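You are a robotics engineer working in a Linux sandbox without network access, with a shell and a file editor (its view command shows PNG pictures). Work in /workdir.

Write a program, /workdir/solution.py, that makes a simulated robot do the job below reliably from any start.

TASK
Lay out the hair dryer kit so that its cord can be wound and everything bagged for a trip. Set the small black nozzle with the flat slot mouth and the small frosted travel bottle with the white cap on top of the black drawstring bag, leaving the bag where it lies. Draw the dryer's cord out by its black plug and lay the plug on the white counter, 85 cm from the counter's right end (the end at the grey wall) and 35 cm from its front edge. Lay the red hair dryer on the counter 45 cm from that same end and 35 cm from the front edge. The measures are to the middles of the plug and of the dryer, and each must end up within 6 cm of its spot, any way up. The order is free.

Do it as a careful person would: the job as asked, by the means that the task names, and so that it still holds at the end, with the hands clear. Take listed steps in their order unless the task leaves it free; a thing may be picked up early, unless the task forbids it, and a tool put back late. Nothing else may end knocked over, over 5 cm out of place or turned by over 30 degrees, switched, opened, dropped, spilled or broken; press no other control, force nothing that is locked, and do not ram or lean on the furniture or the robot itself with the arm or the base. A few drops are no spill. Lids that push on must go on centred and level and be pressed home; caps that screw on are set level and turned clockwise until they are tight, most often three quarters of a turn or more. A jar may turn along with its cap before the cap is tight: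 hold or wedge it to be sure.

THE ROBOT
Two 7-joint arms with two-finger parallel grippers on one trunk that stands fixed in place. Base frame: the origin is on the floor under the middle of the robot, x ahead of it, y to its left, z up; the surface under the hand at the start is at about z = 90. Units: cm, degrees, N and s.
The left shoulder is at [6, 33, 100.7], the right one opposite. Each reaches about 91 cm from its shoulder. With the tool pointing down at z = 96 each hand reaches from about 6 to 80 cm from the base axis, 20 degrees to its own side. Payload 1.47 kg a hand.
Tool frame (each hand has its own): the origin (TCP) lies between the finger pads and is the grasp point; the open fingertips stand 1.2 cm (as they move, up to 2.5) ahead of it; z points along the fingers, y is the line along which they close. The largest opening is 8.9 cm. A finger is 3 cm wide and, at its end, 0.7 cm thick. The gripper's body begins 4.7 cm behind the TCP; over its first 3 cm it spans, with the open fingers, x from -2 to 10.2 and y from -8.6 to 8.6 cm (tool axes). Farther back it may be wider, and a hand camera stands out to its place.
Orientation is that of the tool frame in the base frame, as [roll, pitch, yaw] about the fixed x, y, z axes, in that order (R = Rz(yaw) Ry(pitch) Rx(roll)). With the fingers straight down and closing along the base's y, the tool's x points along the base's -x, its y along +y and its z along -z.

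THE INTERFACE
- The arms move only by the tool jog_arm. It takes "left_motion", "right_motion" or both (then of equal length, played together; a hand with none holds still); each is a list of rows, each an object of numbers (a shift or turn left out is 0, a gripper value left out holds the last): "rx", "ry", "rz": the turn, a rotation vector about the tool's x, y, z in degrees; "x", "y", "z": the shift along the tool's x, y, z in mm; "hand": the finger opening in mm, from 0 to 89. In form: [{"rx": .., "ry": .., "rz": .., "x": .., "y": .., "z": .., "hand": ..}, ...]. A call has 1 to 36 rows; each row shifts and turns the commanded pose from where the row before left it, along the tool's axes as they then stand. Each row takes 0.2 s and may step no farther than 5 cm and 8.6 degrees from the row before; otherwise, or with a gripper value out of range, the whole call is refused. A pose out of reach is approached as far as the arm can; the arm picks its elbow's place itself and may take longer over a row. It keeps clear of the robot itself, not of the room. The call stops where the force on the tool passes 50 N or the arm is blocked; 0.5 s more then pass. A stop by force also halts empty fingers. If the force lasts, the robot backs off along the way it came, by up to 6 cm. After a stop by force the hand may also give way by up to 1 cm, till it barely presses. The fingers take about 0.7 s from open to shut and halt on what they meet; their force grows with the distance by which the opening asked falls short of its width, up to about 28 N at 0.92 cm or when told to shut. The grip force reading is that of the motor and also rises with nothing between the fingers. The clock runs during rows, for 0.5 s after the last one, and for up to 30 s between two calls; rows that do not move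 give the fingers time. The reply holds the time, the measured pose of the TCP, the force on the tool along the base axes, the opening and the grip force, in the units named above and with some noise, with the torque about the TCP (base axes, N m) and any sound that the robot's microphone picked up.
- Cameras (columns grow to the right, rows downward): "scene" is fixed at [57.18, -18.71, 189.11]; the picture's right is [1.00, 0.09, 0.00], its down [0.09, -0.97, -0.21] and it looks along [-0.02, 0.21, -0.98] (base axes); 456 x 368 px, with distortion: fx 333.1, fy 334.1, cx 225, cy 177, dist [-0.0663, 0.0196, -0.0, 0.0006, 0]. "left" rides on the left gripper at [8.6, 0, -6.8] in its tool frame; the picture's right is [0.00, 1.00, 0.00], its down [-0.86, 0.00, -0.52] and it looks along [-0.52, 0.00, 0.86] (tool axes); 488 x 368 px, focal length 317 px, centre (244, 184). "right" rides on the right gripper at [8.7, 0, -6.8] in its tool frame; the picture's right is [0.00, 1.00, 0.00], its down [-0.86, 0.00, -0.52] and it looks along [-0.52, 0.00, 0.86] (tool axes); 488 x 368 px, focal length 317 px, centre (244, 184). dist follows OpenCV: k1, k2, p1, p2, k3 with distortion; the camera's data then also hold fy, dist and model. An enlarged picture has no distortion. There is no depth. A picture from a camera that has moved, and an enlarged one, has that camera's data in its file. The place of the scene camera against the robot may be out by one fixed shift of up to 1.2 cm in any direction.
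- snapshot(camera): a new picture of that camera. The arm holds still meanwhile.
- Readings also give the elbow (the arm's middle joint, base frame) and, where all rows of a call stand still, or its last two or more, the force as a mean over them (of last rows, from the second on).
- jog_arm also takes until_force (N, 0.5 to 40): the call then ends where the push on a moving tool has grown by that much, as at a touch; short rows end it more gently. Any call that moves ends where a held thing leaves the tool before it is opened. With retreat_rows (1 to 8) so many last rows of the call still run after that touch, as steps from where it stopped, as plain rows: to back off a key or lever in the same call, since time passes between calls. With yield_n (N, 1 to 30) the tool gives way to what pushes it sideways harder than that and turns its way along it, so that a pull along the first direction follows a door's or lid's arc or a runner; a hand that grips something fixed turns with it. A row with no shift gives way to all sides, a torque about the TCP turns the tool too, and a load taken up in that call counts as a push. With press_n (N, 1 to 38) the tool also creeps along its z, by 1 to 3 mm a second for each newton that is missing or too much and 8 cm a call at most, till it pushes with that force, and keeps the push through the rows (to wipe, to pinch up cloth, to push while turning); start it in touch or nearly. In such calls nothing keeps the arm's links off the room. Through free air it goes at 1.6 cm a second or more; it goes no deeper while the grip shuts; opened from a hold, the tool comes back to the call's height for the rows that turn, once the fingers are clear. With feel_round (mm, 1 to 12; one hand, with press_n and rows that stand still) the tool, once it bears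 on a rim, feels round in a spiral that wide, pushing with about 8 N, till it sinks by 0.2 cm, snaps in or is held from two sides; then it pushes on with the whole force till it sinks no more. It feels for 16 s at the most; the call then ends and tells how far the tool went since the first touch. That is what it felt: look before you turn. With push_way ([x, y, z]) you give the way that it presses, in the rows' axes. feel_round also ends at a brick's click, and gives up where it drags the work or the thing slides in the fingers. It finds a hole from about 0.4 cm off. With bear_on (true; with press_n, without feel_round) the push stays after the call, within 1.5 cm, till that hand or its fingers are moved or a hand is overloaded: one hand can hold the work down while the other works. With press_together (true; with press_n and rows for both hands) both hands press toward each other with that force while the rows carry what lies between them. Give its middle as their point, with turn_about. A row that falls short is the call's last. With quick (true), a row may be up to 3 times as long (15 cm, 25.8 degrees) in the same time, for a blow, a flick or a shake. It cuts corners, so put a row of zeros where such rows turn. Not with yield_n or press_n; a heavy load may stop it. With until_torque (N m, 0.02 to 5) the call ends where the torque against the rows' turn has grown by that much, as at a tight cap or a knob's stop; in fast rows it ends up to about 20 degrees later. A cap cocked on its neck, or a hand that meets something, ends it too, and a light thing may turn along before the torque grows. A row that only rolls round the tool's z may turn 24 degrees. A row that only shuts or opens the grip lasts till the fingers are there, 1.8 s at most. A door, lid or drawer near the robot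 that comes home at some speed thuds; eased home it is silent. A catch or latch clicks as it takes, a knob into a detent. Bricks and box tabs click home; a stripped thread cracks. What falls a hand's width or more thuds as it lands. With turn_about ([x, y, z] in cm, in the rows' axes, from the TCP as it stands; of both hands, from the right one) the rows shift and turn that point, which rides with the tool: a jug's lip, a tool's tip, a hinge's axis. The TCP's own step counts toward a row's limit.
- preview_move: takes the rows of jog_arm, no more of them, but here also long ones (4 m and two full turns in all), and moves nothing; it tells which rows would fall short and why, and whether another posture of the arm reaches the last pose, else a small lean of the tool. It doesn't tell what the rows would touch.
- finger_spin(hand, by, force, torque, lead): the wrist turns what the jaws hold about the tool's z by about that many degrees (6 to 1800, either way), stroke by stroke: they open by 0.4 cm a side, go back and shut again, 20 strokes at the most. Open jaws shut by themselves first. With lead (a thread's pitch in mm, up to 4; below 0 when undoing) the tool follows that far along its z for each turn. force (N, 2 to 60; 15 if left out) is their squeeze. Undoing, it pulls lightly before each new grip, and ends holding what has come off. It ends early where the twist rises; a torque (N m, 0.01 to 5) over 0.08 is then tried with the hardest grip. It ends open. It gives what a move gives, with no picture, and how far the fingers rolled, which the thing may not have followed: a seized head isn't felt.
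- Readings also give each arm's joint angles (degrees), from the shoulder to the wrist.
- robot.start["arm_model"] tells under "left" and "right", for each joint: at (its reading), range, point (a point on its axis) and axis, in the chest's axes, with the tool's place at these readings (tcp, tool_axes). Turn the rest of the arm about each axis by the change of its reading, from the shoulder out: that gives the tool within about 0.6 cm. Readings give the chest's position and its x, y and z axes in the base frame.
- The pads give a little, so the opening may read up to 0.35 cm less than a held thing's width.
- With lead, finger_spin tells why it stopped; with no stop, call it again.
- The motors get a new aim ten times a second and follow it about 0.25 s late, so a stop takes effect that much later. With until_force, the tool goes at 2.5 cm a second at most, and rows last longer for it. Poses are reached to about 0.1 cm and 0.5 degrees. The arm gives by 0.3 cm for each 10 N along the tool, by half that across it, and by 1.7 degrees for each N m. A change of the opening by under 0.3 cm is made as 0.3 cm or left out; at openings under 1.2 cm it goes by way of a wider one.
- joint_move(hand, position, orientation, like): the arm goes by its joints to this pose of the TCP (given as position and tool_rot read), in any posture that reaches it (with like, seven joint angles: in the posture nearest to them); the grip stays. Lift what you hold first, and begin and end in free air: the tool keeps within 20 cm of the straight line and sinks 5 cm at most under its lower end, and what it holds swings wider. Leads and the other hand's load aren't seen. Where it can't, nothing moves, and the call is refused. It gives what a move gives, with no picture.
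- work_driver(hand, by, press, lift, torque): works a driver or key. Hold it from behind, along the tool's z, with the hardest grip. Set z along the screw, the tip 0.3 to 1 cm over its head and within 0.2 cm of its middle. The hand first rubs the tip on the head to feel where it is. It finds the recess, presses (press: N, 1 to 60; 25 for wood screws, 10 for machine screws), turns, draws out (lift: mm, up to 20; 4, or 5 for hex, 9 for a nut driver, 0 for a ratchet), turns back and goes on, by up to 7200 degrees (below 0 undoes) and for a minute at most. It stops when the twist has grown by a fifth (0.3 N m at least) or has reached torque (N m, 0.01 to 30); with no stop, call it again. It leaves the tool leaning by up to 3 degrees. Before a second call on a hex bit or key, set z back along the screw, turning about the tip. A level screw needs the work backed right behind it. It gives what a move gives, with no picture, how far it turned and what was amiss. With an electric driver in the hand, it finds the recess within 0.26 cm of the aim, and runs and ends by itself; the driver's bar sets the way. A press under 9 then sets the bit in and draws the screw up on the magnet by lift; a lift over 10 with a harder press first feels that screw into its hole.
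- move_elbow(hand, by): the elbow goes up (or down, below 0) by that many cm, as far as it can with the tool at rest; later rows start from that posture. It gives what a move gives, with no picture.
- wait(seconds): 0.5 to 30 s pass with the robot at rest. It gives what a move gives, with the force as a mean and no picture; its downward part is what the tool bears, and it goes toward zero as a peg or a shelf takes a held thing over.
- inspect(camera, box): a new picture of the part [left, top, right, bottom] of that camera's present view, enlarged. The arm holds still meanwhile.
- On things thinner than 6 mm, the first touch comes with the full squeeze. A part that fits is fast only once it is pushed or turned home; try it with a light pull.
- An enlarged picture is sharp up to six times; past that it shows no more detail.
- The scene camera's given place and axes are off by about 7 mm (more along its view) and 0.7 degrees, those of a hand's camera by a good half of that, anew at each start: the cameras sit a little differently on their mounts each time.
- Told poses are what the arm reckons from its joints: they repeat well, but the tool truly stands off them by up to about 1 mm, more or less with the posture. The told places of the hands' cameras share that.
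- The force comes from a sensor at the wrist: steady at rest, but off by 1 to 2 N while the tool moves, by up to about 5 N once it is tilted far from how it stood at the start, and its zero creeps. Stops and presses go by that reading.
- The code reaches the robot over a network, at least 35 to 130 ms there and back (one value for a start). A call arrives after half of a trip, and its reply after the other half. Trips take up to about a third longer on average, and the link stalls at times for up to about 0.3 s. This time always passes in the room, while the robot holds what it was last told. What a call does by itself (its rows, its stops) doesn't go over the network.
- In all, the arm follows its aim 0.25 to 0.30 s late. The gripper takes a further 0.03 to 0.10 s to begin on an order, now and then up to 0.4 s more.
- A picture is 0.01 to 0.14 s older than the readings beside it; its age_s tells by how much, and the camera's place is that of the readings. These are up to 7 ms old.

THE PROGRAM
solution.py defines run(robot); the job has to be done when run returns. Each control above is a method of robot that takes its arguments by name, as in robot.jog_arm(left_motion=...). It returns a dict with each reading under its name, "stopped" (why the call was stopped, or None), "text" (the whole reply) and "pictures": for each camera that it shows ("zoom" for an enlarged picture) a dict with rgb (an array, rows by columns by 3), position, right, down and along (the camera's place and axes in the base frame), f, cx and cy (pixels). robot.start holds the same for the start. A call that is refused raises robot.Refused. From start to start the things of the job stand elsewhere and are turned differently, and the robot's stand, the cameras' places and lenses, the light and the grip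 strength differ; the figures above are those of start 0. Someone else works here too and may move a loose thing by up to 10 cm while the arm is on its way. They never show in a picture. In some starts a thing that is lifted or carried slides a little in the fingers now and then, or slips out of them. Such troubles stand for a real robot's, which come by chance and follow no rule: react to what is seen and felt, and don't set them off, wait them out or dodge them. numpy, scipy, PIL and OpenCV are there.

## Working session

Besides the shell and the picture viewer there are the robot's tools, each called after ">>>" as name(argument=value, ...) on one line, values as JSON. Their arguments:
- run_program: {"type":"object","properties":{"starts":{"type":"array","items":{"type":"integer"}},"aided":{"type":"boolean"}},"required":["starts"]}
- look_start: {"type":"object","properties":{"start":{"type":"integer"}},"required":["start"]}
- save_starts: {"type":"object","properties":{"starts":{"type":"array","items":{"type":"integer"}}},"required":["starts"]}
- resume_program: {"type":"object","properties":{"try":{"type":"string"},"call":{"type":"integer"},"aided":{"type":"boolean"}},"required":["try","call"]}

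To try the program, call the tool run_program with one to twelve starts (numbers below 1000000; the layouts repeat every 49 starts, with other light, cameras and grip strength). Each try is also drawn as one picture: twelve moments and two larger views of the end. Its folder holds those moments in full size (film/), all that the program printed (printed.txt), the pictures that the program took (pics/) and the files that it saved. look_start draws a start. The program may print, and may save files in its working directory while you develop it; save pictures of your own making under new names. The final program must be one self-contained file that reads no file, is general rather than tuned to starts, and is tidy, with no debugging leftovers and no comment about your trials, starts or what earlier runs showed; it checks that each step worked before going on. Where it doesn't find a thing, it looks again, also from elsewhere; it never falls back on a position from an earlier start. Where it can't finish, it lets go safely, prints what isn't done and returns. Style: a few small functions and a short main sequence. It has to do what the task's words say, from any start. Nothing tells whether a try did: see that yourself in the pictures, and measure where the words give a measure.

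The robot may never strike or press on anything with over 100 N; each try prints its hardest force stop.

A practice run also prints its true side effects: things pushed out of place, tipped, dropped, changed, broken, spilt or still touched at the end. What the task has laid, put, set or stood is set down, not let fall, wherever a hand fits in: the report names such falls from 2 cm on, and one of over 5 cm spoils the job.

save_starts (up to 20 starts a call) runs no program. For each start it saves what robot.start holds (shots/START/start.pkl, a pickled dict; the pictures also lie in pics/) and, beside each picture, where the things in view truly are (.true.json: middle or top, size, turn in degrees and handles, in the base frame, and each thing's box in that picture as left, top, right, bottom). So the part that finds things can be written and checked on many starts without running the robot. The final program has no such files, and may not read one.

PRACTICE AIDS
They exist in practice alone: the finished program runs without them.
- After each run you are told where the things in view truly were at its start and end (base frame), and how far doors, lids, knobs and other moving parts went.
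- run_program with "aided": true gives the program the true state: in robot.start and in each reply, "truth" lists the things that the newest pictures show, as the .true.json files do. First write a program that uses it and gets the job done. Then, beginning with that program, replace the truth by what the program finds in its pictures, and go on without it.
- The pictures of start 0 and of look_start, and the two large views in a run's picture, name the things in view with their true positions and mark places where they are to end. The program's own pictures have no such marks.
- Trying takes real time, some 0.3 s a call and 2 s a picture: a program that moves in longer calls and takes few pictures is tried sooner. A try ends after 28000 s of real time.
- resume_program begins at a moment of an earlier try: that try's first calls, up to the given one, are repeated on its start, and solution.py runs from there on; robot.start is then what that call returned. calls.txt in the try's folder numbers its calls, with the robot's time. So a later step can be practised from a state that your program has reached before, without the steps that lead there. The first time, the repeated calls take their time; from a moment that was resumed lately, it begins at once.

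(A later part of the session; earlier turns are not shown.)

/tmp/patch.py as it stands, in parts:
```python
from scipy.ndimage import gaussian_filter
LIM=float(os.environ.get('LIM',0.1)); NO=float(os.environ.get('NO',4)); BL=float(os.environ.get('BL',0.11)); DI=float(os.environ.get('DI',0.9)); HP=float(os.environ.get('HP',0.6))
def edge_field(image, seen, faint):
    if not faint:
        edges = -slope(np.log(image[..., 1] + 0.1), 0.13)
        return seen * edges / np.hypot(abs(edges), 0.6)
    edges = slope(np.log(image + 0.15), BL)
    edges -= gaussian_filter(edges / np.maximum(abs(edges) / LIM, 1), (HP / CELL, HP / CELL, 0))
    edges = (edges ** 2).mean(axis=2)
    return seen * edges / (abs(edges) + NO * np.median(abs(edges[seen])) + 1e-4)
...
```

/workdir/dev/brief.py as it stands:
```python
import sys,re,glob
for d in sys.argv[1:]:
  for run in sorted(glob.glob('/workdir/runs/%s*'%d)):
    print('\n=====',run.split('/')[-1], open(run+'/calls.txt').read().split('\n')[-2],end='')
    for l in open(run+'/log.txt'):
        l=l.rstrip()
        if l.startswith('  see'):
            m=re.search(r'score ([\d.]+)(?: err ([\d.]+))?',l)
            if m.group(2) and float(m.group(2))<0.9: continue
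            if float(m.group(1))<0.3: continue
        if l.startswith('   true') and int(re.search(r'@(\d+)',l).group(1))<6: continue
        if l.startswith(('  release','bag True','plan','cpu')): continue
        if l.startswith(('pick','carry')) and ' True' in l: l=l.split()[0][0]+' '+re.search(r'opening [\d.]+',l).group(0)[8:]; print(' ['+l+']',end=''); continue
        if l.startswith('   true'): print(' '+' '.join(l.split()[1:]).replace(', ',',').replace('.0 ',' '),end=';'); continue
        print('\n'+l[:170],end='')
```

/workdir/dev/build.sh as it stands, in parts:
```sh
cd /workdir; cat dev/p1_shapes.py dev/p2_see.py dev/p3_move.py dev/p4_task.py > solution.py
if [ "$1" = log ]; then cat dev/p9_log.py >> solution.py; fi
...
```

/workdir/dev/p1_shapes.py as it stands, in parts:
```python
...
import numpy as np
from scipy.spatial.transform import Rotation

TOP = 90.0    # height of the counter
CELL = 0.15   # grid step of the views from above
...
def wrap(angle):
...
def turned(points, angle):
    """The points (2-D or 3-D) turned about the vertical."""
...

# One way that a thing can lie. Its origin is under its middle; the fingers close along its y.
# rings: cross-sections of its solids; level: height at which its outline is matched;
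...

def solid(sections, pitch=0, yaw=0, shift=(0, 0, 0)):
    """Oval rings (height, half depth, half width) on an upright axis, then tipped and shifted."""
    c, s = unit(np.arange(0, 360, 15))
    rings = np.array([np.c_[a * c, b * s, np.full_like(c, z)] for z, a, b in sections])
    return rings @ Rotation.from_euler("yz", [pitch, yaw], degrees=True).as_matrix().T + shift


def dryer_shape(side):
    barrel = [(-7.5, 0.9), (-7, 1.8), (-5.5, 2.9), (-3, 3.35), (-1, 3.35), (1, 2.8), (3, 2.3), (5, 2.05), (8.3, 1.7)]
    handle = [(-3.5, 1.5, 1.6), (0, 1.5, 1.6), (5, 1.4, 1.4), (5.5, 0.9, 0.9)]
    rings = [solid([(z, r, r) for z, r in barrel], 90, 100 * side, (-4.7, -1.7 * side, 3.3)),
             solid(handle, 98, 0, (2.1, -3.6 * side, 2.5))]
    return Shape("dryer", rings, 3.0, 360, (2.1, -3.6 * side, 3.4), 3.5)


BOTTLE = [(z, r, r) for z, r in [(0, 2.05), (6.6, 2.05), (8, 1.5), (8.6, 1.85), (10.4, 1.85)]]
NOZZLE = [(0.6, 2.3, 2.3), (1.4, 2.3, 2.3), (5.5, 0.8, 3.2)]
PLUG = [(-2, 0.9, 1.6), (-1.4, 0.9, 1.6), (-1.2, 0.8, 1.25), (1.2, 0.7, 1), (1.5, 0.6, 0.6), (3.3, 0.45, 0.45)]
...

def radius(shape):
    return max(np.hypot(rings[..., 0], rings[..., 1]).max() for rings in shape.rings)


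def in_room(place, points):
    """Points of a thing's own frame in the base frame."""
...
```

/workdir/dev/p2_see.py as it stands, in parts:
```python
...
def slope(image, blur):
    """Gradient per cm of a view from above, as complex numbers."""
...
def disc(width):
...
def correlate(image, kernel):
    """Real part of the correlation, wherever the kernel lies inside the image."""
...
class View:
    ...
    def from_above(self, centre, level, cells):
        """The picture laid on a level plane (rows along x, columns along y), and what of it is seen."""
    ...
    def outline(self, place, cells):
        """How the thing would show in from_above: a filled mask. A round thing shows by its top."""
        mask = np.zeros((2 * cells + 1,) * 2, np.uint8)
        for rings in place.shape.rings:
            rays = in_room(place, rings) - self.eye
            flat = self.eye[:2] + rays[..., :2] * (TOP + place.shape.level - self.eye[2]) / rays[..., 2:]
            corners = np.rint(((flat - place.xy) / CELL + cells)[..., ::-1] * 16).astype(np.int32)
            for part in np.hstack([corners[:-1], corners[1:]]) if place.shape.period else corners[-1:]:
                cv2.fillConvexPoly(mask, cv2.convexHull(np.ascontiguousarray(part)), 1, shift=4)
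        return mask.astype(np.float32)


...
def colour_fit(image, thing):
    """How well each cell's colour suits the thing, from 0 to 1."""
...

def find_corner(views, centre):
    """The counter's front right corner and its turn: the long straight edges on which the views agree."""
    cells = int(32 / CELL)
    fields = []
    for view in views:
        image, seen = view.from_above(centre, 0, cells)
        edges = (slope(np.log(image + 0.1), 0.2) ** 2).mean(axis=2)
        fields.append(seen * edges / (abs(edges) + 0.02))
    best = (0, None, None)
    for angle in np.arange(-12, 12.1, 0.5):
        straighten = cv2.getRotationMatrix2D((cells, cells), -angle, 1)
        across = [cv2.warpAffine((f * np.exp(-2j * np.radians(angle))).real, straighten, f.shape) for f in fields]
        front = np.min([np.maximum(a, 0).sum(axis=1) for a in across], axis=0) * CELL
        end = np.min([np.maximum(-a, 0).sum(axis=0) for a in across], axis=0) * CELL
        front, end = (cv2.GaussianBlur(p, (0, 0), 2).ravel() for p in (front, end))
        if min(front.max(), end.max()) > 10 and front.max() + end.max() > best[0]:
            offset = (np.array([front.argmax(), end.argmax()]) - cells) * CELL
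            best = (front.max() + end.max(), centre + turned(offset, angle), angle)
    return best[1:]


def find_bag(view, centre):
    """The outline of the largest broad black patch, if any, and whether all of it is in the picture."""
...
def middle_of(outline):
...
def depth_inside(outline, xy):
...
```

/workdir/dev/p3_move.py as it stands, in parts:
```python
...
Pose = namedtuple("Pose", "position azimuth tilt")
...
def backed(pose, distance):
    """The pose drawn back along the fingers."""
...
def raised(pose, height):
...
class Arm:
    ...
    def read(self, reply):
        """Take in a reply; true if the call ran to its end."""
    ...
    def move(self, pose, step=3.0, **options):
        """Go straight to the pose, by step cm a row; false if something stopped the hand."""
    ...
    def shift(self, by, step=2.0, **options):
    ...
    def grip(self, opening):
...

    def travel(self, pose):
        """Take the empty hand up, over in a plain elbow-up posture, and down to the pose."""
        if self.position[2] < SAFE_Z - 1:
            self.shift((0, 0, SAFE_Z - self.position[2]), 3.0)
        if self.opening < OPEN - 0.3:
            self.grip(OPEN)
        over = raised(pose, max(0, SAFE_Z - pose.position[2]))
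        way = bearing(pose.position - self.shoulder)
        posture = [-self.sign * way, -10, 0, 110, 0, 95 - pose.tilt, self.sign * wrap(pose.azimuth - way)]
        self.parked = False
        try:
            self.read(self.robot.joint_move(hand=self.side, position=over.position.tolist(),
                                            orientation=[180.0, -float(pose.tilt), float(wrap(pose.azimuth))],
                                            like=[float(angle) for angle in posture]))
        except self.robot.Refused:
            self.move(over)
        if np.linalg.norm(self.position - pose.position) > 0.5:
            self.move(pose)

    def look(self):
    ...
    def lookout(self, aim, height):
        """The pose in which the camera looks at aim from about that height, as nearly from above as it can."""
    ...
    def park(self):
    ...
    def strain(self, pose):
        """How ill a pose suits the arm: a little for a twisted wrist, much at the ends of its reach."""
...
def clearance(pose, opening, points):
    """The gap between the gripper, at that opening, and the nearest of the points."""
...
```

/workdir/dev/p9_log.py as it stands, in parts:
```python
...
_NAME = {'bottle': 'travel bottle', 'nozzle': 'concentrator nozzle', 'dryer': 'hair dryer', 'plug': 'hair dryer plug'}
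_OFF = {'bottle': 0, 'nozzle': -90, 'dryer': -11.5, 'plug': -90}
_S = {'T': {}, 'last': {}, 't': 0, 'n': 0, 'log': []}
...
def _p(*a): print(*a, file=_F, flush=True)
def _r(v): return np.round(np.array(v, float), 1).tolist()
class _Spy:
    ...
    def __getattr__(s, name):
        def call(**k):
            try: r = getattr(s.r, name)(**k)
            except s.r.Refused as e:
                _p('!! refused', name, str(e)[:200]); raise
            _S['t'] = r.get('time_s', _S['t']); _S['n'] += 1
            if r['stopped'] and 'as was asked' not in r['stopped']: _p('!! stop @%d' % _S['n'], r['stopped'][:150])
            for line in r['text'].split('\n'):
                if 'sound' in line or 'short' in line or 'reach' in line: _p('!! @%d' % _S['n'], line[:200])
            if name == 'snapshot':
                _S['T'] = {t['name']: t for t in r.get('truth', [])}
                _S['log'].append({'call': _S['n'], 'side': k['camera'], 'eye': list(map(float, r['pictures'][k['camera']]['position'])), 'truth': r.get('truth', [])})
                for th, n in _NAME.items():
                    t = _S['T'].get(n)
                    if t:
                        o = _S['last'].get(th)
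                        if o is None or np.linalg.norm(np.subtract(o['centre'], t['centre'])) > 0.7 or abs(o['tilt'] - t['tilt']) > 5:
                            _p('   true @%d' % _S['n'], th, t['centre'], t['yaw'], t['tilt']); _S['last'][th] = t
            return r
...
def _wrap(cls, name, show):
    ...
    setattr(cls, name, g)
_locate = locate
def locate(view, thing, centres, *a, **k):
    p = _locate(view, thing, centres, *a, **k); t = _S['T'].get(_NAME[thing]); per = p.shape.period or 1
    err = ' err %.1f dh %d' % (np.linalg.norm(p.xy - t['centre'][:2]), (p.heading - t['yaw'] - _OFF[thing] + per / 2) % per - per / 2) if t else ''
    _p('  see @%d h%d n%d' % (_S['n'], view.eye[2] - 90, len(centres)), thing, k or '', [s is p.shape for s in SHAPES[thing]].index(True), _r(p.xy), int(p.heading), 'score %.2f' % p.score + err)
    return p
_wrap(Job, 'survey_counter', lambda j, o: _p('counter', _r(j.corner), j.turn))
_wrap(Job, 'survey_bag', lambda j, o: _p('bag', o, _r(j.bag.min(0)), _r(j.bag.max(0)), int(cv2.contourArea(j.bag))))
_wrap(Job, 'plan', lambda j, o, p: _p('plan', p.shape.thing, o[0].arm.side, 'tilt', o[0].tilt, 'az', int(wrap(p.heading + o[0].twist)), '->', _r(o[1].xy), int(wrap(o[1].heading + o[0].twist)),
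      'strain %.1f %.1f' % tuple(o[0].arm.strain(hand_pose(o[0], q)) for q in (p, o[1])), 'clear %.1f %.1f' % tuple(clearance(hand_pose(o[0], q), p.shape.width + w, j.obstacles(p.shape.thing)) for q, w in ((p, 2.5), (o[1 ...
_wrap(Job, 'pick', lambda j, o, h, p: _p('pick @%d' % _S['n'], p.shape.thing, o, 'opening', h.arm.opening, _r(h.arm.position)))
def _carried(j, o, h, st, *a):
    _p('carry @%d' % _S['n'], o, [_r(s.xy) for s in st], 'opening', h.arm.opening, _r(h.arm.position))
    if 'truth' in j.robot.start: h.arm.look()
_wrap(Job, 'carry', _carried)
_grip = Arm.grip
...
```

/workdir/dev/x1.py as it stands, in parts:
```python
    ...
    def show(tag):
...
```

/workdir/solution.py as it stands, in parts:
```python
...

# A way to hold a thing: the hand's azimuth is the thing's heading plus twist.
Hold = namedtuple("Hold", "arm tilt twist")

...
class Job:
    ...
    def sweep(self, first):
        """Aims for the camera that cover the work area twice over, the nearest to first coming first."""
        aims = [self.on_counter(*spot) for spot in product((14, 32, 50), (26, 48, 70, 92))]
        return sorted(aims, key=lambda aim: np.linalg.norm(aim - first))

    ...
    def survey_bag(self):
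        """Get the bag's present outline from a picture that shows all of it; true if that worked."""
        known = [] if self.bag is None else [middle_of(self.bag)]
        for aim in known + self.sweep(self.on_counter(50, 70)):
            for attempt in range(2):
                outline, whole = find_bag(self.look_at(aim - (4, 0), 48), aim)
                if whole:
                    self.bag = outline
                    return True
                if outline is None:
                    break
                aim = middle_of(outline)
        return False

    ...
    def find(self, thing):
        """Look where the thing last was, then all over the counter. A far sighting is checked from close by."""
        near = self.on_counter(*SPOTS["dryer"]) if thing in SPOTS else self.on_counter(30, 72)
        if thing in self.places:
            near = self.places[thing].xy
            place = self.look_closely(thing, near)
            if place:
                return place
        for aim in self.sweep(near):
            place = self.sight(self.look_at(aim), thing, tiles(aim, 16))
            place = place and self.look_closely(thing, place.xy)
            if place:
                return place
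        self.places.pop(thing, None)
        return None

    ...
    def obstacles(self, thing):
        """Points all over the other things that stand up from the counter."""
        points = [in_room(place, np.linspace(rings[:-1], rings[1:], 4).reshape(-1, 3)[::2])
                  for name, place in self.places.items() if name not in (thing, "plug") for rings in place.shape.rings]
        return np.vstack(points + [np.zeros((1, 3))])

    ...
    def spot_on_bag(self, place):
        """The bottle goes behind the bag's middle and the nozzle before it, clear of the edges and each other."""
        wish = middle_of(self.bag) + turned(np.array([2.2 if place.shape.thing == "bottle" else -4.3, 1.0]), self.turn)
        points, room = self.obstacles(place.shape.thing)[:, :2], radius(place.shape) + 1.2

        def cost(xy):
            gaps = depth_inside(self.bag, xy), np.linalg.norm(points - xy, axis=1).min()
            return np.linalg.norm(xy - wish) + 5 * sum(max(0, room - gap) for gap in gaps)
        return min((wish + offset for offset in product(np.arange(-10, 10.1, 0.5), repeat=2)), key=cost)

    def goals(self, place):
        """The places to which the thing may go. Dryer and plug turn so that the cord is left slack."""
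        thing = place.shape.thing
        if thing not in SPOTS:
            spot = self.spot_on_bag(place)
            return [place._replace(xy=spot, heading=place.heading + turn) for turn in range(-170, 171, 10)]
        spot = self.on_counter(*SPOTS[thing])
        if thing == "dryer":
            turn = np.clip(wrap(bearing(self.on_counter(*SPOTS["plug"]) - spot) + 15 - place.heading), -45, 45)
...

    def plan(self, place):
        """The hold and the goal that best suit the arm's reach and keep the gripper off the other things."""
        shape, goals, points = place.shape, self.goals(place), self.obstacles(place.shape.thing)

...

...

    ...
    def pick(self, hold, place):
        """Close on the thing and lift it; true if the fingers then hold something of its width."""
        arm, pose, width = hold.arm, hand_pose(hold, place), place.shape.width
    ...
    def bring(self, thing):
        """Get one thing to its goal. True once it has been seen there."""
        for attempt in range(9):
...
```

```bash
cd /workdir; rm /tmp/patch.py; python3 - <<'EOF'
p='dev/p1_shapes.py'; s=open(p).read()
s=s.replace("from scipy.spatial","from scipy.ndimage import gaussian_filter\nfrom scipy.spatial")
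a=s.index('# One way that a thing'); b=s.index('def solid')
s=s[:a]+'''# One way that a thing can lie and show. Its origin is under its middle; the fingers close along its y.
#   rings: cross-sections of its solids      period: turn after which it looks the same (0 if round)
#   grip: where the TCP goes                 width: what the fingers then hold
#   look: matched by its "dark" or its "faint" outline, or by the faint rim of its "top"
#   level: height of what is matched         sure: least match that is believed
Shape = namedtuple("Shape", "thing rings period grip width look level sure")
Place = namedtuple("Place", "shape xy heading score")   # score: the match over shape.sure


'''+s[b:]
s=s.replace('''Shape("dryer", rings, 3.0, 360, (2.1, -3.6 * side, 3.4), 3.5)''','''Shape("dryer", rings, 360, (2.1, -3.6 * side, 3.4), 3.5, "dark", 3.0, 0.32)''')
a=s.index('NOZZLE = '); b=s.index('def radius')
s=s[:a]+'''NOZZLE = [(0.6, 2.3, 2.3), (1.4, 2.3, 2.3), (5.5, 0.8, 3.2), (5.7, 0.45, 3)]
PLUG = [(-2, 0.9, 1.6), (-1.4, 0.9, 1.6), (-1.2, 0.8, 1.25), (1.2, 0.7, 1), (1.5, 0.6, 0.6), (3.3, 0.45, 0.45)]
SHAPES = {
    "bottle": [Shape("bottle", [solid(BOTTLE)], 0, (-0.2, 0, 7), 4.15, "top", 10.4, 0.33),
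               Shape("bottle", [solid(BOTTLE, 90, 0, (-5.2, 0, 2.05))], 360, (-1, 0, 3.3), 4.15, "faint", 2.05, 0.33)],
    "nozzle": [Shape("nozzle", [solid(NOZZLE)], 180, (0, 0, 4.5), 6.35, "dark", 3.0, 0.55),
               Shape("nozzle", [solid(NOZZLE)], 180, (0, 0, 4.5), 6.35, "top", 5.7, 0.58)],
    "dryer": [dryer_shape(1), dryer_shape(-1)],
    "plug": [Shape("plug", [solid(PLUG, 90, 0, (0.45, 0, 0.9))], 360, (-0.6, 0, 2.8), 3.35, "dark", 0.9, 0.64)],
}


'''+s[b:]
open(p,'w').write(s)

p='dev/p2_see.py'; s=open(p).read()
s=s.replace('''a filled mask. A round thing shows by its top."""''','''a filled mask."""''')
s=s.replace('''for part in np.hstack([corners[:-1], corners[1:]]) if place.shape.period else corners[-1:]:''','''for part in corners[-1:] if place.shape.look == "top" else np.hstack([corners[:-1], corners[1:]]):''')
a=s.index('def edge_field('); b=s.index('def find_corner')
s=s[:a]+'''def edge_field(image, seen, shape):
    """Edge directions, at most 1 long: towards the dark, or doubled, so unsigned, for faint edges."""
    if shape.look == "dark":
        edges = -slope(np.log(image[..., 1] + 0.1), 0.13)
        return seen * edges / np.hypot(abs(edges), 0.6)
    edges = slope(np.log(image + 0.15), 0.11)
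    shading = gaussian_filter(edges / np.maximum(10 * abs(edges), 1), (0.6 / CELL, 0.6 / CELL, 0))
    edges = ((edges - shading) ** 2).mean(axis=2)
    edges /= abs(edges) + 4 * np.median(abs(edges[seen])) + 1e-4
    if shape.thing == "bottle":   # a loop of cord must not pass for its cap
        cords = cv2.morphologyEx(image[..., 1], cv2.MORPH_BLACKHAT, disc(1.8)) > 0.42
        edges *= cv2.dilate(cords.astype(np.uint8), disc(0.9)) == 0
    return seen * edges


def score_maps(view, shape, centre, reach, headings):
    """For each heading, how well all places round centre match: in colour, and in outline on all four sides."""
    size = int((radius(shape) + 2) / CELL)
    image, seen = view.from_above(centre, shape.level, int(reach / CELL) + size)
    colour = colour_fit(image, shape.thing)
    if (colour * seen > 0.8).sum() * CELL ** 2 < 4:
        return
    edges = edge_field(image, seen, shape)
    for heading in headings:
        mask = view.outline(Place(shape, centre, heading, 0), size)
        rim = slope(mask, 0.13)
        scores = correlate(colour, mask / mask.sum()) ** 2 / shape.sure
        for facing in np.radians(heading + np.arange(0, 360, 90)):
            side = rim ** (1 if shape.look == "dark" else 2) * np.maximum(0, np.cos(np.angle(rim) - facing)) ** 2
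            scores *= np.maximum(correlate(edges, side / abs(side).sum()), 0.03) ** 0.25
        yield heading, scores


def peaks(view, shape, centre, reach, headings):
    """The two best places for each heading, within reach of centre."""
    for heading, scores in score_maps(view, shape, centre, reach, headings):
        for rank in range(2):
            score, (column, row) = cv2.minMaxLoc(scores)[1::2]
            yield Place(shape, centre + (np.array([row, column]) - len(scores) // 2) * CELL, heading, score)
            cv2.circle(scores, (column, row), int(3 / CELL), 0, -1)


def locate(view, thing, centre, reach):
    """The likeliest places of a thing within reach of centre, the best first."""
    count = round(reach / 8)
    steps = (2 * np.arange(count) + 1 - count) * reach / count
    rough = [place for shape in SHAPES[thing] for offset in product(steps, steps)
             for place in peaks(view, shape, centre + offset, reach / count, range(0, shape.period or 1, 12))]
    found = []
    while rough and len(found) < 5:
        best = max(rough, key=lambda p: p.score)
        rough = [p for p in rough if p.shape is not best.shape or np.linalg.norm(p.xy - best.xy) > 2]
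        fine = peaks(view, best.shape, best.xy, 1.2, best.heading + np.arange(-9, 10, 3))
        found.append(max(fine, key=lambda p: p.score, default=best))
    return sorted(found, key=lambda p: -p.score)


'''+s[b:]
open(p,'w').write(s)
EOF
cat > dev/p4_task.py <<'EOF'
# ---------------------------------------------------------------- the job

ORDER = ("bottle", "nozzle", "dryer", "plug")   # the cord sweeps the counter, and the dryer shoves the plug
SPOTS = {"dryer": (35, 45), "plug": (35, 85)}   # from the counter's front edge and from its right end
LIFT = 2.5   # loads are carried this low, so that one that slips comes to no harm
LET_GO = {"bottle": 0.2, "nozzle": 0.55, "dryer": -0.3, "plug": -0.4}   # cloth that is pressed slides away

# A way to hold a thing: the hand's azimuth is the thing's heading plus twist.
Hold = namedtuple("Hold", "arm tilt twist")


def hand_pose(hold, place):
    return Pose(in_room(place, place.shape.grip), place.heading + hold.twist, hold.tilt)


def apart(one, other):
    return np.linalg.norm(one.xy - other.xy)


class Job:
    def __init__(self, robot):
        self.robot = robot
        self.left, self.right = Arm(robot, "left"), Arm(robot, "right")
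        self.corner = self.turn = self.bag = None
        self.places = {}   # where each thing was last seen or put
        self.misses = []   # sightings from which nothing could be lifted
        self.handled = False

    # ---- finding

    def clear_for(self, arm):
        (self.right if arm is self.left else self.left).park()

    def look_at(self, aim, height=44):
        arm = self.left if aim[1] > -6 else self.right
        self.clear_for(arm)
        arm.travel(arm.lookout(np.array(aim, float), height))
        return arm.look()

    def on_counter(self, from_front, from_end):
        return self.corner + turned(np.array([from_front, from_end], float), self.turn)

    def sweep(self, first):
        """Aims for the camera that cover the work area twice over, the nearest to first coming first."""
        aims = [self.on_counter(*spot) for spot in product((14, 32, 50), (26, 48, 70, 92))]
        return sorted(aims, key=lambda aim: np.linalg.norm(aim - first))

    def survey_counter(self):
        """Find the counter's corner and turn from two pictures that agree; true if that worked."""
        views = [self.look_at((26, -37))]
        for aim in (38, -31), (20, -24), (50, -38):
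            views.append(self.look_at(aim))
            for other in views[:-1]:
                self.corner, self.turn = find_corner([other, views[-1]], np.array([30.0, -40.0]))
                if self.corner is not None:
                    return True
        return False

    def survey_bag(self):
        """Get the bag's present outline from a picture that shows all of it; true if that worked."""
        known = [] if self.bag is None else [middle_of(self.bag)]
        for aim in known + self.sweep(self.on_counter(50, 70)):
            for attempt in range(2):
                outline, whole = find_bag(self.look_at(aim - (4, 0), 48), aim)
                if whole:
                    self.bag = outline
                    return True
                if outline is None:
                    break
                aim = middle_of(outline)
        return False

    def possible(self, place):
        """True if the place is on the counter, not taken by another thing, and has not failed twice."""
        others = [other for thing, other in self.places.items() if thing != place.shape.thing]
        return (turned(place.xy - self.corner, -self.turn).min() > 0
                and all(apart(place, other) > 3 for other in others)
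                and sum(apart(place, miss) < 2 for miss in self.misses) < 2)

    def sight(self, view, thing, centre, reach=11, least=1.0):
        """Where the view shows the thing, or None. Where it is known to be, a poorer match will do."""
        known = self.places.get(thing)
        for place in filter(self.possible, locate(view, thing, centre, reach)):
            if place.score >= (0.7 if known and apart(place, known) < 1.5 else least):
                return place
        return None

    def look_closely(self, thing, xy):
        for offset in (0, 0), (-3, 6):
            place = self.sight(self.look_at(xy + offset, 32), thing, xy)
            if place:
                self.places[thing] = place
                return place
        return None

    def find(self, thing):
        """Look where the thing last was, then all over the counter. A far sighting is checked from close by."""
        near = self.on_counter(24, 50 if thing in SPOTS else 76)
        if thing in self.places:
            near = self.places[thing].xy
            if self.look_closely(thing, near):
                return self.places[thing]
            del self.places[thing]
        for aim in self.sweep(near):
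            place = self.sight(self.look_at(aim), thing, aim, 24, 0.9)
            if place and self.look_closely(thing, place.xy):
                return self.places[thing]
        return None

    # ---- planning

    def obstacles(self, thing):
        """Points all over the other things that stand up from the counter."""
        points = [in_room(place, np.linspace(rings[:-1], rings[1:], 4).reshape(-1, 3)[::2])
                  for name, place in self.places.items() if name not in (thing, "plug") for rings in place.shape.rings]
        return np.vstack(points + [np.zeros((1, 3))])

    def in_place(self, place):
        thing = place.shape.thing
        if thing in SPOTS:
            return np.linalg.norm(place.xy - self.on_counter(*SPOTS[thing])) < 3.2
        return depth_inside(self.bag, place.xy) > 3.2

    def spot_on_bag(self, place):
        """The bottle goes behind the bag's middle and the nozzle before it, clear of the edges and each other."""
        wish = middle_of(self.bag) + turned(np.array([2.2 if place.shape.thing == "bottle" else -4.3, 1.0]), self.turn)
        points, room = self.obstacles(place.shape.thing)[:, :2], radius(place.shape) + 1.2

        def cost(xy):
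            gaps = depth_inside(self.bag, xy), np.linalg.norm(points - xy, axis=1).min()
            return np.linalg.norm(xy - wish) + 5 * sum(max(0, room - gap) for gap in gaps)
        return min((wish + offset for offset in product(np.arange(-10, 10.1, 0.5), repeat=2)), key=cost)

    def goals(self, place):
        """The places to which the thing may go. Dryer and plug turn so that the cord is left slack."""
        thing = place.shape.thing
        if thing not in SPOTS:
            spot = self.spot_on_bag(place)
            return [place._replace(xy=spot, heading=place.heading + turn) for turn in range(-170, 171, 10)]
        heading, most = (105, 45) if thing == "dryer" else (-28, 120)
        turn = np.clip(wrap(self.turn + heading - place.heading), -most, most)
        return [place._replace(xy=self.on_counter(*SPOTS[thing]), heading=place.heading + turn)]

    def plan(self, place):
        """The hold and the goal that best suit the arm's reach and keep the gripper off the other things."""
        shape, goals, points = place.shape, self.goals(place), self.obstacles(place.shape.thing)

        def cost(hold, where, opening):
            pose = hand_pose(hold, where)
            return hold.arm.strain(pose) + 4 * max(0, 1.5 - clearance(pose, opening, points))

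        options = []
        tilts = (0, 15) if shape.thing in SPOTS else (35, 45)
        twists = [0] if shape.thing == "dryer" else range(0, 360, 180 if shape.period else 15)
        for hold in map(Hold._make, product((self.left, self.right), tilts, twists)):
            start = cost(hold, place, shape.width + 2.5) + hold.tilt / 15
            end, index = min((cost(hold, goal, shape.width + 1.4) + abs(goal.heading - place.heading) / 200, i)
                             for i, goal in enumerate(goals))
            options.append((start + end, hold, goals[index]))
        return min(options, key=lambda option: option[0])[1:]

    def route(self, hold, place, goal):
        """The stations of a low carry: round what is in the way. The plug goes past its spot, as the cord pulls back."""
        if place.shape.thing == "plug":
            return [goal._replace(xy=goal.xy + turned(np.array([-3.5, 16.0]), self.turn)), goal]
        points = self.obstacles(place.shape.thing)

        def cost(via):
            stations = np.array([[*p.xy, p.heading] for p in (place, via, goal)])
            total = apart(place, via) + apart(via, goal) + np.linalg.norm(via.xy - (place.xy + goal.xy) / 2) / 20
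            for *xy, heading in np.linspace(stations[:-1], stations[1:], 12).reshape(-1, 3):
                pose = raised(hand_pose(hold, Place(place.shape, xy, heading, 0)), LIFT)
                gaps = (clearance(pose, place.shape.width, points),
                        np.linalg.norm(points[:, :2] - xy, axis=1).min() - radius(place.shape))
                total += 3 * sum(max(0, 2 - gap) for gap in gaps) + hold.arm.strain(pose) / 3
            return total
        offsets = product(range(-15, 16, 5), repeat=2)
        return [min((goal._replace(xy=(place.xy + goal.xy) / 2 + offset) for offset in offsets), key=cost), goal]

    # ---- handling

    def close_in(self, hold, place):
        """Bring the open hand up to the thing, looking at each stage; gives its place, or None if it has moved."""
        thing, period = place.shape.thing, place.shape.period or 1
        far, near = (16, 11) if thing == "dryer" else (13, 6.5)
        self.clear_for(hold.arm)
        for go, distance in (hold.arm.travel, far), (hold.arm.move, near):
            go(backed(hand_pose(hold, place), distance))
            seen = self.sight(hold.arm.look(), thing, place.xy)
            if seen is None:
                return None
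            self.places[thing] = seen
            change = (seen.heading - place.heading + period / 2) % period - period / 2
            if seen.shape.grip != place.shape.grip or apart(seen, place) > 1.5 or abs(change) > 20:
                return None
            place = seen._replace(heading=place.heading + change)
        return place

    def pick(self, hold, place):
        """Close on the thing and lift it; true if the fingers then hold something of its width."""
        arm, pose, width = hold.arm, hand_pose(hold, place), place.shape.width
        arm.grip(width + (1.9 if place.shape.thing == "plug" else 3.0))
        arm.move(backed(pose, 5.5), 2.0)
        arm.move(pose, 1.0, until_force=5)
        if np.linalg.norm(arm.position - pose.position) > 0.7:
            return False
        arm.grip(0)
        return arm.holds(width) and arm.move(raised(pose, LIFT), 1.0) and arm.holds(width)

    def carry(self, hold, place, goal):
        """Take the thing along its route for as long as it stays in the fingers, and note how far it got."""
        for station in self.route(hold, place, goal):
            if not (hold.arm.move(raised(hand_pose(hold, station), LIFT), 2.0) and hold.arm.holds(place.shape.width)):
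                break
        self.places[place.shape.thing] = goal._replace(xy=goal.xy + (hold.arm.position - hand_pose(hold, goal).position)[:2])

    def set_down(self, arm, shape):
        """Lower what the hand holds till it rests, let go and draw back. One force stop may be a mere jolt."""
        if arm.holds(shape.width):
            self.robot.wait(seconds=1)
            for attempt in range(3):
                drop = arm.position[2] - (TOP + shape.grip[2] + LET_GO[shape.thing])
                if drop < 0.1 or arm.shift((0, 0, -drop), 0.4, until_force=6 if shape.thing == "dryer" else 3):
                    break
        if arm.opening < shape.width + 1.4:
            arm.grip(shape.width + 1.4)
        arm.shift(arm.rotation.apply((0, 0, -9)), 1.5)

    def transfer(self, place):
        """One go at taking a thing from its place to its goal; true if it was lifted."""
        hold, goal = self.plan(place)
        place = self.close_in(hold, place)
        if place is None:
            return False
        try:
            lifted = self.pick(hold, place)
            if lifted:
                self.carry(hold, place, goal)
            return lifted
        finally:
            self.set_down(hold.arm, place.shape)

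    def bring(self, thing):
        """Get one thing to its goal. True once it has been seen there."""
        self.misses = []
        for attempt in range(8):
            place = (thing in SPOTS or self.survey_bag()) and self.find(thing)
            if not place or self.in_place(place):
                return bool(place)
            self.handled = True
            if not self.transfer(place):
                self.misses.append(place)
        return False


def lay_out(job):
    """Go through the things until a round needs no handling; gives those that are not seen in their places."""
    if not job.survey_counter():
        print("The counter's edges were not found.")
        return ORDER
    for obstacle in "dryer", "nozzle":
        job.find(obstacle)
    for round_ in range(4):
        job.handled = False
        undone = [thing for thing in ORDER if not job.bring(thing)]
        if not job.handled:
            break
    return undone


def run(robot):
    job = Job(robot)
    try:
        undone = lay_out(job)
        job.left.park()
        job.right.park()
    except robot.Refused as refusal:
        print("The robot refused a call:", refusal)
        undone = ORDER
    print("Not seen in place: " + ", ".join(undone) if undone else "The kit is laid out.")
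EOF
python3 - <<'EOF'
p='/workdir/dev/p3_move.py'; s=open(p).read()
s=s.replace('''    def travel(self''','''    def holds(self, width):
        return abs(self.opening - width) < 0.8

    def travel(self''')
open(p,'w').write(s)
p='/workdir/dev/p9_log.py'; s=open(p).read()
a=s.index('_locate = locate'); b=s.index("_wrap(Job, 'survey_counter'")
s=s[:a]+'''_locate = locate
def locate(view, thing, centre, reach):
    _S['cands'] = _locate(view, thing, centre, reach); return _S['cands']
def _seen(j, o, view, thing, centre, reach=11, least=1):
    t = _S['T'].get(_NAME[thing]); p = o or (_S['cands'] or [None])[0]
    if p is None: return _p('  see @%d h%d' % (_S['n'], view.eye[2] - 90), thing, 'nothing')
    per = p.shape.period or 1
    err = ' err %.1f dh %d' % (np.linalg.norm(p.xy - t['centre'][:2]), (p.heading - t['yaw'] - _OFF[thing] + per / 2) % per - per / 2) if t else ''
    rest = [q.score for q in _S['cands'] if apart(q, p) > 3]
    _p('  see @%d h%d r%d' % (_S['n'], view.eye[2] - 90, reach), thing, 'OK' if o else 'NO', [s is p.shape for s in SHAPES[thing]].index(True), _r(p.xy), int(p.heading), 'score %.2f' % p.score + err, 'next %.2f' % max(rest + [0]))
_wrap(Job, 'sight', _seen)
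'''+s[b:]
a=s.index('def _carried'); b=s.index("_wrap(Job, 'carry'")
s=s[:a]+'''def _carried(j, o, h, p, g):
    _p('carry @%d' % _S['n'], h.arm.holds(p.shape.width), 'opening', h.arm.opening, _r(h.arm.position))
    if 'truth' in j.robot.start: h.arm.look()
'''+s[b:]
s=s.replace("if r['stopped'] and 'as was asked' not in r['stopped']: _p('!! stop @%d' % _S['n'], r['stopped'][:150])","if r['stopped']: _p('!! stop @%d' % _S['n'], r['stopped'][:75], r.get('left_position' if 'left_motion' in k else 'right_position'))")
s=s.replace("_p('bag', o, _r(j.bag.min(0)), _r(j.bag.max(0)), int(cv2.contourArea(j.bag)))","_p('bag', o, o and (_r(middle_of(j.bag)), int(cv2.contourArea(j.bag))))")
open(p,'w').write(s)
open('/workdir/dev/brief.py','w').write('''import sys,re,glob
for d in sys.argv[1:]:
  for run in sorted(glob.glob('/workdir/runs/%s*'%d)):
    print('\\n=====',run.split('/')[-1], open(run+'/calls.txt').read().split('\\n')[-2],end=''); low={}; last={}
    for l in open(run+'/log.txt'):
        l=l.rstrip(); w=l.split()
        if w[0]=='see':
            if 'nothing' in l: continue
            m=re.search(r'score ([\\d.]+)(?: err ([\\d.]+))?',l); sc=float(m.group(1)); er=float(m.group(2) or 0)
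            if w[5]=='OK' and w[3]=='r11': low[w[4]]=min(low.get(w[4],9),sc)
            if w[5]=='OK' and er<(0.9 if w[3]=='r11' else 2.5) or w[5]=='NO' and w[3]=='r24': continue
        if w[0]=='true':
            if int(w[1][1:])>5: print(' '+w[2][0]+''.join(w[3:6])+w[6][:-2]+'/'+w[7],end='')
            continue
        if w[0]=='release': print(' rel'+w[4][:-1],end=''); continue
        if w[0]=='cpu': print('\\n cpu',w[1],'lowest',low,end=''); continue
        if w[0] in('plan','mount') or l.startswith('bag True'): continue
        if w[0]=='counter': print(' '+l,end=''); continue
        if w[0] in('pick','carry') and ' True' in l: print((' | ' if w[0]=='pick' else ' ')+w[0][0]+re.search(r'opening ([\\d.]+)',l).group(1),end=''); continue
        if 'force on the tool chan' in l: print(' touch'+w[-1][:-1],end=''); continue
        print('\\n'+l[:150],end='')
''')
EOF
sh dev/build.sh log; wc -l solution.py
```

```text
749 solution.py
```

>>> run_program(starts=[8,9,12,14,15,17], aided=true)

```text
start 8: the program ran to its end; ended at 276 s after 177 calls; force stops 0; side effects: none; picture: runs/019_start8/film.png
truly, at the start (base frame, cm): concentrator nozzle middle [59.2, -8.0, 92.8], turned 167.0 degrees; drawstring bag middle [75.2, -4.8, 91.2], its own corners [[63.8, 11.1, 90.1], [72.9, -16.5, 91.5], [75.8, -17.0, 92.0], [82.2, 10.0, 94.6]], 58% lying open; travel bottle middle [36.1, 5.2, 95.1], turned -32.0 degrees; hair dryer plug middle [27.6, 1.0, 90.9], turned 92.0 degrees; white counter top [49.0, 6.0, 90.0], turned -90.0 degrees; hair dryer middle [50.0, -28.6, 92.1], turned 130.0 degrees; lid middle [36.1, 5.2, 99.8], turned -32.0 degrees; hair dryer cord middle [34.1, -16.6, 90.5]; hair dryer switch middle [52.0, -25.1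, 94.2], slid to 0.0 (shut 0.0, open 2.2)
truly, at the end (base frame, cm): concentrator nozzle middle [70.4, -0.2, 93.0], turned 113.0 degrees; drawstring bag middle [75.2, -4.8, 91.2], its own corners [[63.8, 11.0, 90.2], [72.9, -16.5, 91.5], [75.8, -17.0, 92.0], [82.3, 10.0, 94.6]], 58% lying open; travel bottle middle [77.5, -0.1, 95.3], turned -27.0 degrees; hair dryer plug middle [50.2, 26.5, 90.9], turned 57.0 degrees; white counter top [49.0, 6.0, 90.0], turned -90.0 degrees; hair dryer middle [50.2, -14.7, 92.1], turned 118.0 degrees
truly, parts that move: hair dryer switch slides from 0 (shut) to 22 (open) mm: 0 at the start, 0 to 0 on the way, 0 at the end; fan wheel turns from 0 (shut) to 360 (open) degrees: 0 at the start, 0 to 1.1 on the way, 1.1 at the end
The kit is laid out.

start 9: the program ran to its end; ended at 258 s after 175 calls; force stops 0; side effects: none; picture: runs/019_start9/film.png
truly, at the start (base frame, cm): concentrator nozzle middle [57.9, -8.3, 92.8], turned -48.0 degrees; drawstring bag middle [75.2, -4.8, 91.2], its own corners [[63.8, 11.1, 90.1], [72.9, -16.5, 91.5], [75.8, -17.0, 92.0], [82.2, 10.0, 94.6]], 58% lying open; travel bottle middle [58.2, 6.1, 95.1], turned -127.0 degrees; hair dryer plug middle [27.6, 1.0, 90.9], turned 92.0 degrees; white counter top [49.0, 6.0, 90.0], turned -90.0 degrees; hair dryer middle [50.0, -28.6, 92.1], turned 130.0 degrees; hair dryer cord middle [34.1, -16.6, 90.5]; hair dryer switch middle [52.0, -25.1, 94.2], slid to 0.0 (shut 0.0, open 2.2); lid middle [58.2, 6.1, 99.8], turned -127.0 degrees
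truly, at the end (base frame, cm): concentrator nozzle middle [70.1, -0.5, 93.0], turned -65.0 degrees; drawstring bag middle [75.2, -4.8, 91.2], its own corners [[63.8, 11.1, 90.2], [72.9, -16.5, 91.5], [75.8, -17.0, 92.0], [82.2, 10.0, 94.6]], 58% lying open; travel bottle middle [77.3, -0.4, 95.3], turned -127.0 degrees; hair dryer plug middle [50.6, 25.5, 90.9], turned 58.0 degrees; white counter top [49.0, 6.0, 90.0], turned -90.0 degrees; hair dryer middle [50.2, -14.9, 92.2], turned 117.0 degrees
truly, parts that move: hair dryer switch slides from 0 (shut) to 22 (open) mm: 0 at the start, 0 to 0 on the way, 0 at the end; fan wheel turns from 0 (shut) to 360 (open) degrees: 0 at the start, 0 to 0.7 on the way, 0.7 at the end
The kit is laid out.

start 12: the program ran to its end; ended at 258 s after 174 calls; force stops 0; side effects: none; picture: runs/019_start12/film.png
truly, at the start (base frame, cm): concentrator nozzle middle [51.7, 15.0, 92.8], turned 128.0 degrees; drawstring bag middle [75.2, 0.2, 91.2], its own corners [[63.8, 16.1, 90.1], [72.9, -11.5, 91.5], [75.8, -12.0, 92.0], [82.2, 15.0, 94.6]], 58% lying open; travel bottle middle [49.8, 35.1, 95.1], turned -176.0 degrees; hair dryer plug middle [27.6, 6.0, 90.9], turned 92.0 degrees; white counter top [49.0, 11.0, 90.0], turned -90.0 degrees; hair dryer middle [50.0, -23.6, 92.1], turned 130.0 degrees; hair dryer cord middle [34.1, -11.6, 90.5]; hair dryer switch middle [52.0, -20.1, 94.2], slid to 0.0 (shut 0.0, open 2.2); lid middle [49.8, 35.1, 99.8], turned -176.0 degrees
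truly, at the end (base frame, cm): concentrator nozzle middle [70.3, 4.1, 93.0], turned 108.0 degrees; drawstring bag middle [75.2, 0.2, 91.2], its own corners [[63.8, 16.1, 90.2], [72.9, -11.5, 91.5], [75.8, -12.0, 92.0], [82.2, 15.0, 94.5]], 58% lying open; travel bottle middle [77.2, 4.1, 95.3], turned -176.0 degrees; hair dryer plug middle [50.4, 30.7, 90.9], turned 60.0 degrees; white counter top [49.0, 11.0, 90.0], turned -90.0 degrees; hair dryer middle [50.3, -10.2, 92.2], turned 117.0 degrees
truly, parts that move: hair dryer switch slides from 0 (shut) to 22 (open) mm: 0 at the start, 0 to 0 on the way, 0 at the end; fan wheel turns from 0 (shut) to 360 (open) degrees: 0 at the start, 0 to 0.2 on the way, 0.2 at the end; outlet switch turns from -12 (shut) to 12 (open) degrees: -12 at the start, -12 to -12 on the way, -12 at the end
The kit is laid out.

start 14: the program ran to its end; ended at 240 s after 171 calls; force stops 0; side effects: none; picture: runs/019_start14/film.png
truly, at the start (base frame, cm): concentrator nozzle middle [47.2, 22.6, 92.8], turned -161.0 degrees; drawstring bag middle [75.2, 0.2, 91.2], its own corners [[63.8, 16.1, 90.1], [72.9, -11.5, 91.5], [75.8, -12.0, 92.0], [82.2, 15.0, 94.6]], 58% lying open; travel bottle middle [58.2, 12.7, 95.1], turned -76.0 degrees; hair dryer plug middle [27.6, 6.0, 90.9], turned 92.0 degrees; white counter top [49.0, 11.0, 90.0], turned -90.0 degrees; hair dryer middle [50.0, -23.6, 92.1], turned 130.0 degrees; lid middle [58.2, 12.7, 99.8], turned -76.0 degrees; hair dryer cord middle [34.1, -11.6, 90.5]; hair dryer switch middle [52.0, -20.1, 94.2], slid to 0.0 (shut 0.0, open 2.2); fan wheel middle [56.4, -24.5, 93.9], turned to 0.0 degrees (shut 0.0, open 360.0)
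truly, at the end (base frame, cm): concentrator nozzle middle [71.1, 4.6, 93.0], turned -107.0 degrees; drawstring bag middle [75.2, 0.2, 91.2], its own corners [[63.8, 16.0, 90.2], [72.9, -11.5, 91.5], [75.8, -12.0, 92.0], [82.3, 15.0, 94.6]], 58% lying open; travel bottle middle [77.9, 4.4, 95.3], turned -73.0 degrees; hair dryer plug middle [49.5, 30.9, 90.9], turned 61.0 degrees; white counter top [49.0, 11.0, 90.0], turned -90.0 degrees; hair dryer middle [49.8, -9.9, 92.2], turned 118.0 degrees
truly, parts that move: hair dryer switch slides from 0 (shut) to 22 (open) mm: 0 at the start, 0 to 0 on the way, 0 at the end; fan wheel turns from 0 (shut) to 360 (open) degrees: 0 at the start, -0.6 to 0 on the way, -0.6 at the end
The kit is laid out.

start 15: the program ran to its end; ended at 274 s after 193 calls; force stops 0; side effects: none; picture: runs/019_start15/film.png
truly, at the start (base frame, cm): concentrator nozzle middle [40.2, 11.3, 92.8], turned 92.0 degrees; drawstring bag middle [75.2, -4.8, 91.2], its own corners [[63.8, 11.1, 90.1], [72.9, -16.5, 91.5], [75.8, -17.0, 92.0], [82.2, 10.0, 94.6]], 58% lying open; travel bottle middle [50.7, 13.5, 95.1], turned 110.0 degrees; hair dryer plug middle [27.6, 1.0, 90.9], turned 92.0 degrees; white counter top [49.0, 6.0, 90.0], turned -90.0 degrees; hair dryer middle [50.0, -28.6, 92.1], turned 130.0 degrees; lid middle [50.7, 13.5, 99.8], turned 110.0 degrees; hair dryer cord middle [34.1, -16.6, 90.5]; hair dryer switch middle [52.0, -25.1, 94.2], slid to 0.0 (shut 0.0, open 2.2)
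truly, at the end (base frame, cm): concentrator nozzle middle [71.0, -0.4, 93.0], turned 71.0 degrees; drawstring bag middle [75.2, -4.8, 91.2], its own corners [[63.8, 11.0, 90.2], [72.9, -16.5, 91.5], [75.8, -17.0, 92.0], [82.3, 10.0, 94.5]], 58% lying open; travel bottle middle [77.7, -0.5, 95.3], turned 108.0 degrees; hair dryer plug middle [50.3, 26.1, 90.9], turned 61.0 degrees; white counter top [49.0, 6.0, 90.0], turned -90.0 degrees; hair dryer middle [50.2, -14.7, 92.1], turned 116.0 degrees
truly, parts that move: hair dryer switch slides from 0 (shut) to 22 (open) mm: 0 at the start, 0 to 0 on the way, 0 at the end; fan wheel turns from 0 (shut) to 360 (open) degrees: 0 at the start, 0 to 1.1 on the way, 1.1 at the end; outlet switch turns from -12 (shut) to 12 (open) degrees: -12 at the start, -12 to -12 on the way, -12 at the end
The kit is laid out.

start 17: the program ran to its end; ended at 262 s after 171 calls; force stops 0; side effects: none; picture: runs/019_start17/film.png
truly, at the start (base frame, cm): concentrator nozzle middle [57.4, 2.9, 92.8], turned -123.0 degrees; drawstring bag middle [75.2, 5.2, 91.2], its own corners [[63.8, 21.1, 90.1], [72.9, -6.4, 91.5], [75.8, -6.9, 92.0], [82.2, 20.0, 94.6]], 58% lying open; travel bottle middle [49.9, 39.3, 95.1], turned -120.0 degrees; hair dryer plug middle [27.6, 11.0, 90.9], turned 92.0 degrees; white counter top [49.0, 16.0, 90.0], turned -90.0 degrees; hair dryer middle [50.0, -18.6, 92.1], turned 130.0 degrees; hair dryer cord middle [34.1, -6.6, 90.5]; hair dryer switch middle [52.0, -15.1, 94.2], slid to 0.0 (shut 0.0, open 2.2); lid middle [49.9, 39.3, 99.8], turned -120.0 degrees
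truly, at the end (base frame, cm): concentrator nozzle middle [70.9, 9.5, 93.0], turned -113.0 degrees; drawstring bag middle [75.2, 5.2, 91.2], its own corners [[63.8, 21.1, 90.2], [72.9, -6.4, 91.5], [75.8, -6.9, 92.0], [82.3, 20.0, 94.5]], 58% lying open; travel bottle middle [77.5, 9.3, 95.3], turned -130.0 degrees; hair dryer plug middle [49.3, 36.4, 90.9], turned 62.0 degrees; white counter top [49.0, 16.0, 90.0], turned -90.0 degrees; hair dryer middle [49.8, -4.6, 92.2], turned 118.0 degrees; hair dryer cord middle [40.5, 15.6, 90.7]
truly, parts that move: hair dryer switch slides from 0 (shut) to 22 (open) mm: 0 at the start, 0 to 0 on the way, 0 at the end; fan wheel turns from 0 (shut) to 360 (open) degrees: 0 at the start, -0.1 to 0 on the way, -0.1 at the end
The kit is laid out.
```

```bash
cd /workdir; python3 dev/brief.py 019
```

```text
===== 019_start12 174 258.1 s joint_move counter [15.2, -54.8] 0.0
  see @26 h43 r24 bottle OK 0 [46.0, 29.4] -3 score 1.01 err 6.9 dh 0 next 0.70 | p4.12 c4.12 b[77.2,4.1,97.6]-176/1 rel97.2 b[77.2,4.1,95.3]-176/0 | p6.31 c6.31 n[70.3,4.2,95.2]108/1 rel95.0 n[70.3,4.1,93.0]108/3 | p3.56 c3.56 d[50.3,-10.2,94.5]117/98 p[26.0,8.4,90.9]124/93 touch93.4 rel93.4 d[50.2,-10.3,92.3]117/98 | p3.36 c3.36 p[50.2,30.2,93.4]67/94 touch92.79 touch92.79 touch92.79 rel92.8 p[50.4,30.7,90.9]60/93
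 cpu 48 lowest {'dryer': 1.52, 'nozzle': 1.36, 'bottle': 1.29, 'plug': 1.19}
===== 019_start14 171 240.4 s joint_move counter [15.3, -55.0] 0.5 | p4.14 c4.14 b[77.8,4.4,97.7]-72/1 rel97.2 b[77.9,4.4,95.3]-73/0 | p6.33 c6.33 n[71.2,4.6,95.2]-107/1 rel95.1 n[71.1,4.6,93.0]-107/3 | p3.51 c3.51 d[49.9,-9.9,94.6]117/98 p[25.7,8.9,90.9]123/93 touch93.7 touch93.52 rel93.4 d[49.9,-9.9,92.3]117/98 | p3.37 c3.37 p[49.4,30.5,93.3]66/93 touch92.88 touch92.88 touch92.88 rel92.9 p[49.5,30.9,90.9]61/93
 cpu 44 lowest {'dryer': 1.55, 'nozzle': 1.28, 'bottle': 1.34, 'plug': 1.19}
===== 019_start15 193 274.1 s joint_move counter [15.2, -59.6] 0.0 | p4.06 c4.06 b[77.7,-0.5,97.7]109/0 rel97.1 b[77.7,-0.5,95.4]108/1 | p6.32
!! stop @70 stopped in row 7 (left hand): the held thing left the tool; the commanded p [52.11, 6.85, 97.03]
!! short @70 left [55.8, 5.3, 97.0] -17 35 by 4.0 cm 5.2 deg {}
carry @70 False opening 0.0 [52.1, 6.8, 97.0] n[46.5,8.1,92.8]71/0 | p6.32 c6.32 n[71.1,-0.4,95.2]71/1 rel95.1 n[71.0,-0.4,93.0]71/2 | p3.55 c3.55 d[50.2,-14.9,94.6]117/98 p[26.2,3.2,90.9]128/93 touch95.75 touch93.61 touch93.53 rel93.5 d[50.3,-14.8,92.3]116/98 p[25.8,3.8,90.8]125/93 | p3.35 c3.35 p[50.2,25.4,93.3]68/93 touch92.76 touch92.76 touch92.77 rel92.8 p[50.3,26.1,90.9]61/93
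 cpu 45 lowest {'dryer': 1.54, 'nozzle': 1.23, 'bottle': 1.57, 'plug': 1.16}
===== 019_start17 171 261.9 s joint_move counter [15.1, -49.7] 0.5 | p4.19 c4.19 b[77.5,9.3,97.5]-130/0 rel97.2 b[77.5,9.3,95.3]-130/0 | p6.32 c6.32 n[70.9,9.4,95.3]-113/0 rel95.1 n[70.9,9.5,93.0]-113/1 | p3.56 c3.56 d[49.8,-4.4,94.4]117/98 p[25.5,13.7,90.9]124/93 touch93.53 touch93.53 touch93.53 rel93.5 d[49.8,-4.5,92.2]118/98 | p3.37 c3.37 p[49.3,35.8,93.3]70/94 touch92.77 touch92.77 touch92.77 rel92.8 p[49.3,36.4,90.9]62/93
 cpu 46 lowest {'dryer': 1.63, 'nozzle': 1.28, 'bottle': 1.56, 'plug': 1.18}
===== 019_start8 177 275.6 s joint_move counter [15.6, -59.9] 0.5 | p4.2 c4.15 b[77.4,-0.1,97.7]-27/0 rel97.1 b[77.5,-0.1,95.3]-27/0 | p6.33 c6.33 n[70.4,-0.2,95.2]113/0 rel95.0 n[70.4,-0.2,93.0]113/1 | p3.55 c3.55 d[50.3,-14.8,94.7]118/98 p[25.8,3.6,90.9]123/93 touch95.73 touch93.5 touch93.41 rel93.4 d[50.3,-14.8,92.2]118/98 | p3.35 c3.35 p[49.7,25.5,93.3]64/97 touch92.77 touch92.77 touch92.77 rel92.8 p[50.2,26.5,90.9]57/93
 cpu 48 lowest {'dryer': 1.51, 'nozzle': 1.29, 'bottle': 1.16, 'plug': 1.15}
===== 019_start9 175 258.4 s joint_move counter [15.2, -60.0] 0.0 | p4.11 c4.11 b[77.2,-0.3,97.6]-127/1 rel97.2 b[77.3,-0.4,95.3]-127/0 | p6.32 c6.32 n[70.1,-0.3,95.2]-65/2 rel95.1 n[70.1,-0.5,93.0]-65/1 | p3.57 c3.57 d[50.2,-15.0,94.6]117/98 p[26.1,3.2,90.9]125/93 touch95.69 touch93.58 touch93.54 rel93.5 d[50.3,-15.0,92.3]116/98 | p3.37 c3.37 p[50.3,24.9,93.4]62/94 touch92.74 touch92.74 touch92.74 rel92.7 p[50.6,25.5,90.9]58/93
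 cpu 45 lowest {'dryer': 1.5, 'nozzle': 1.35, 'bottle': 1.52, 'plug': 1.16}
```

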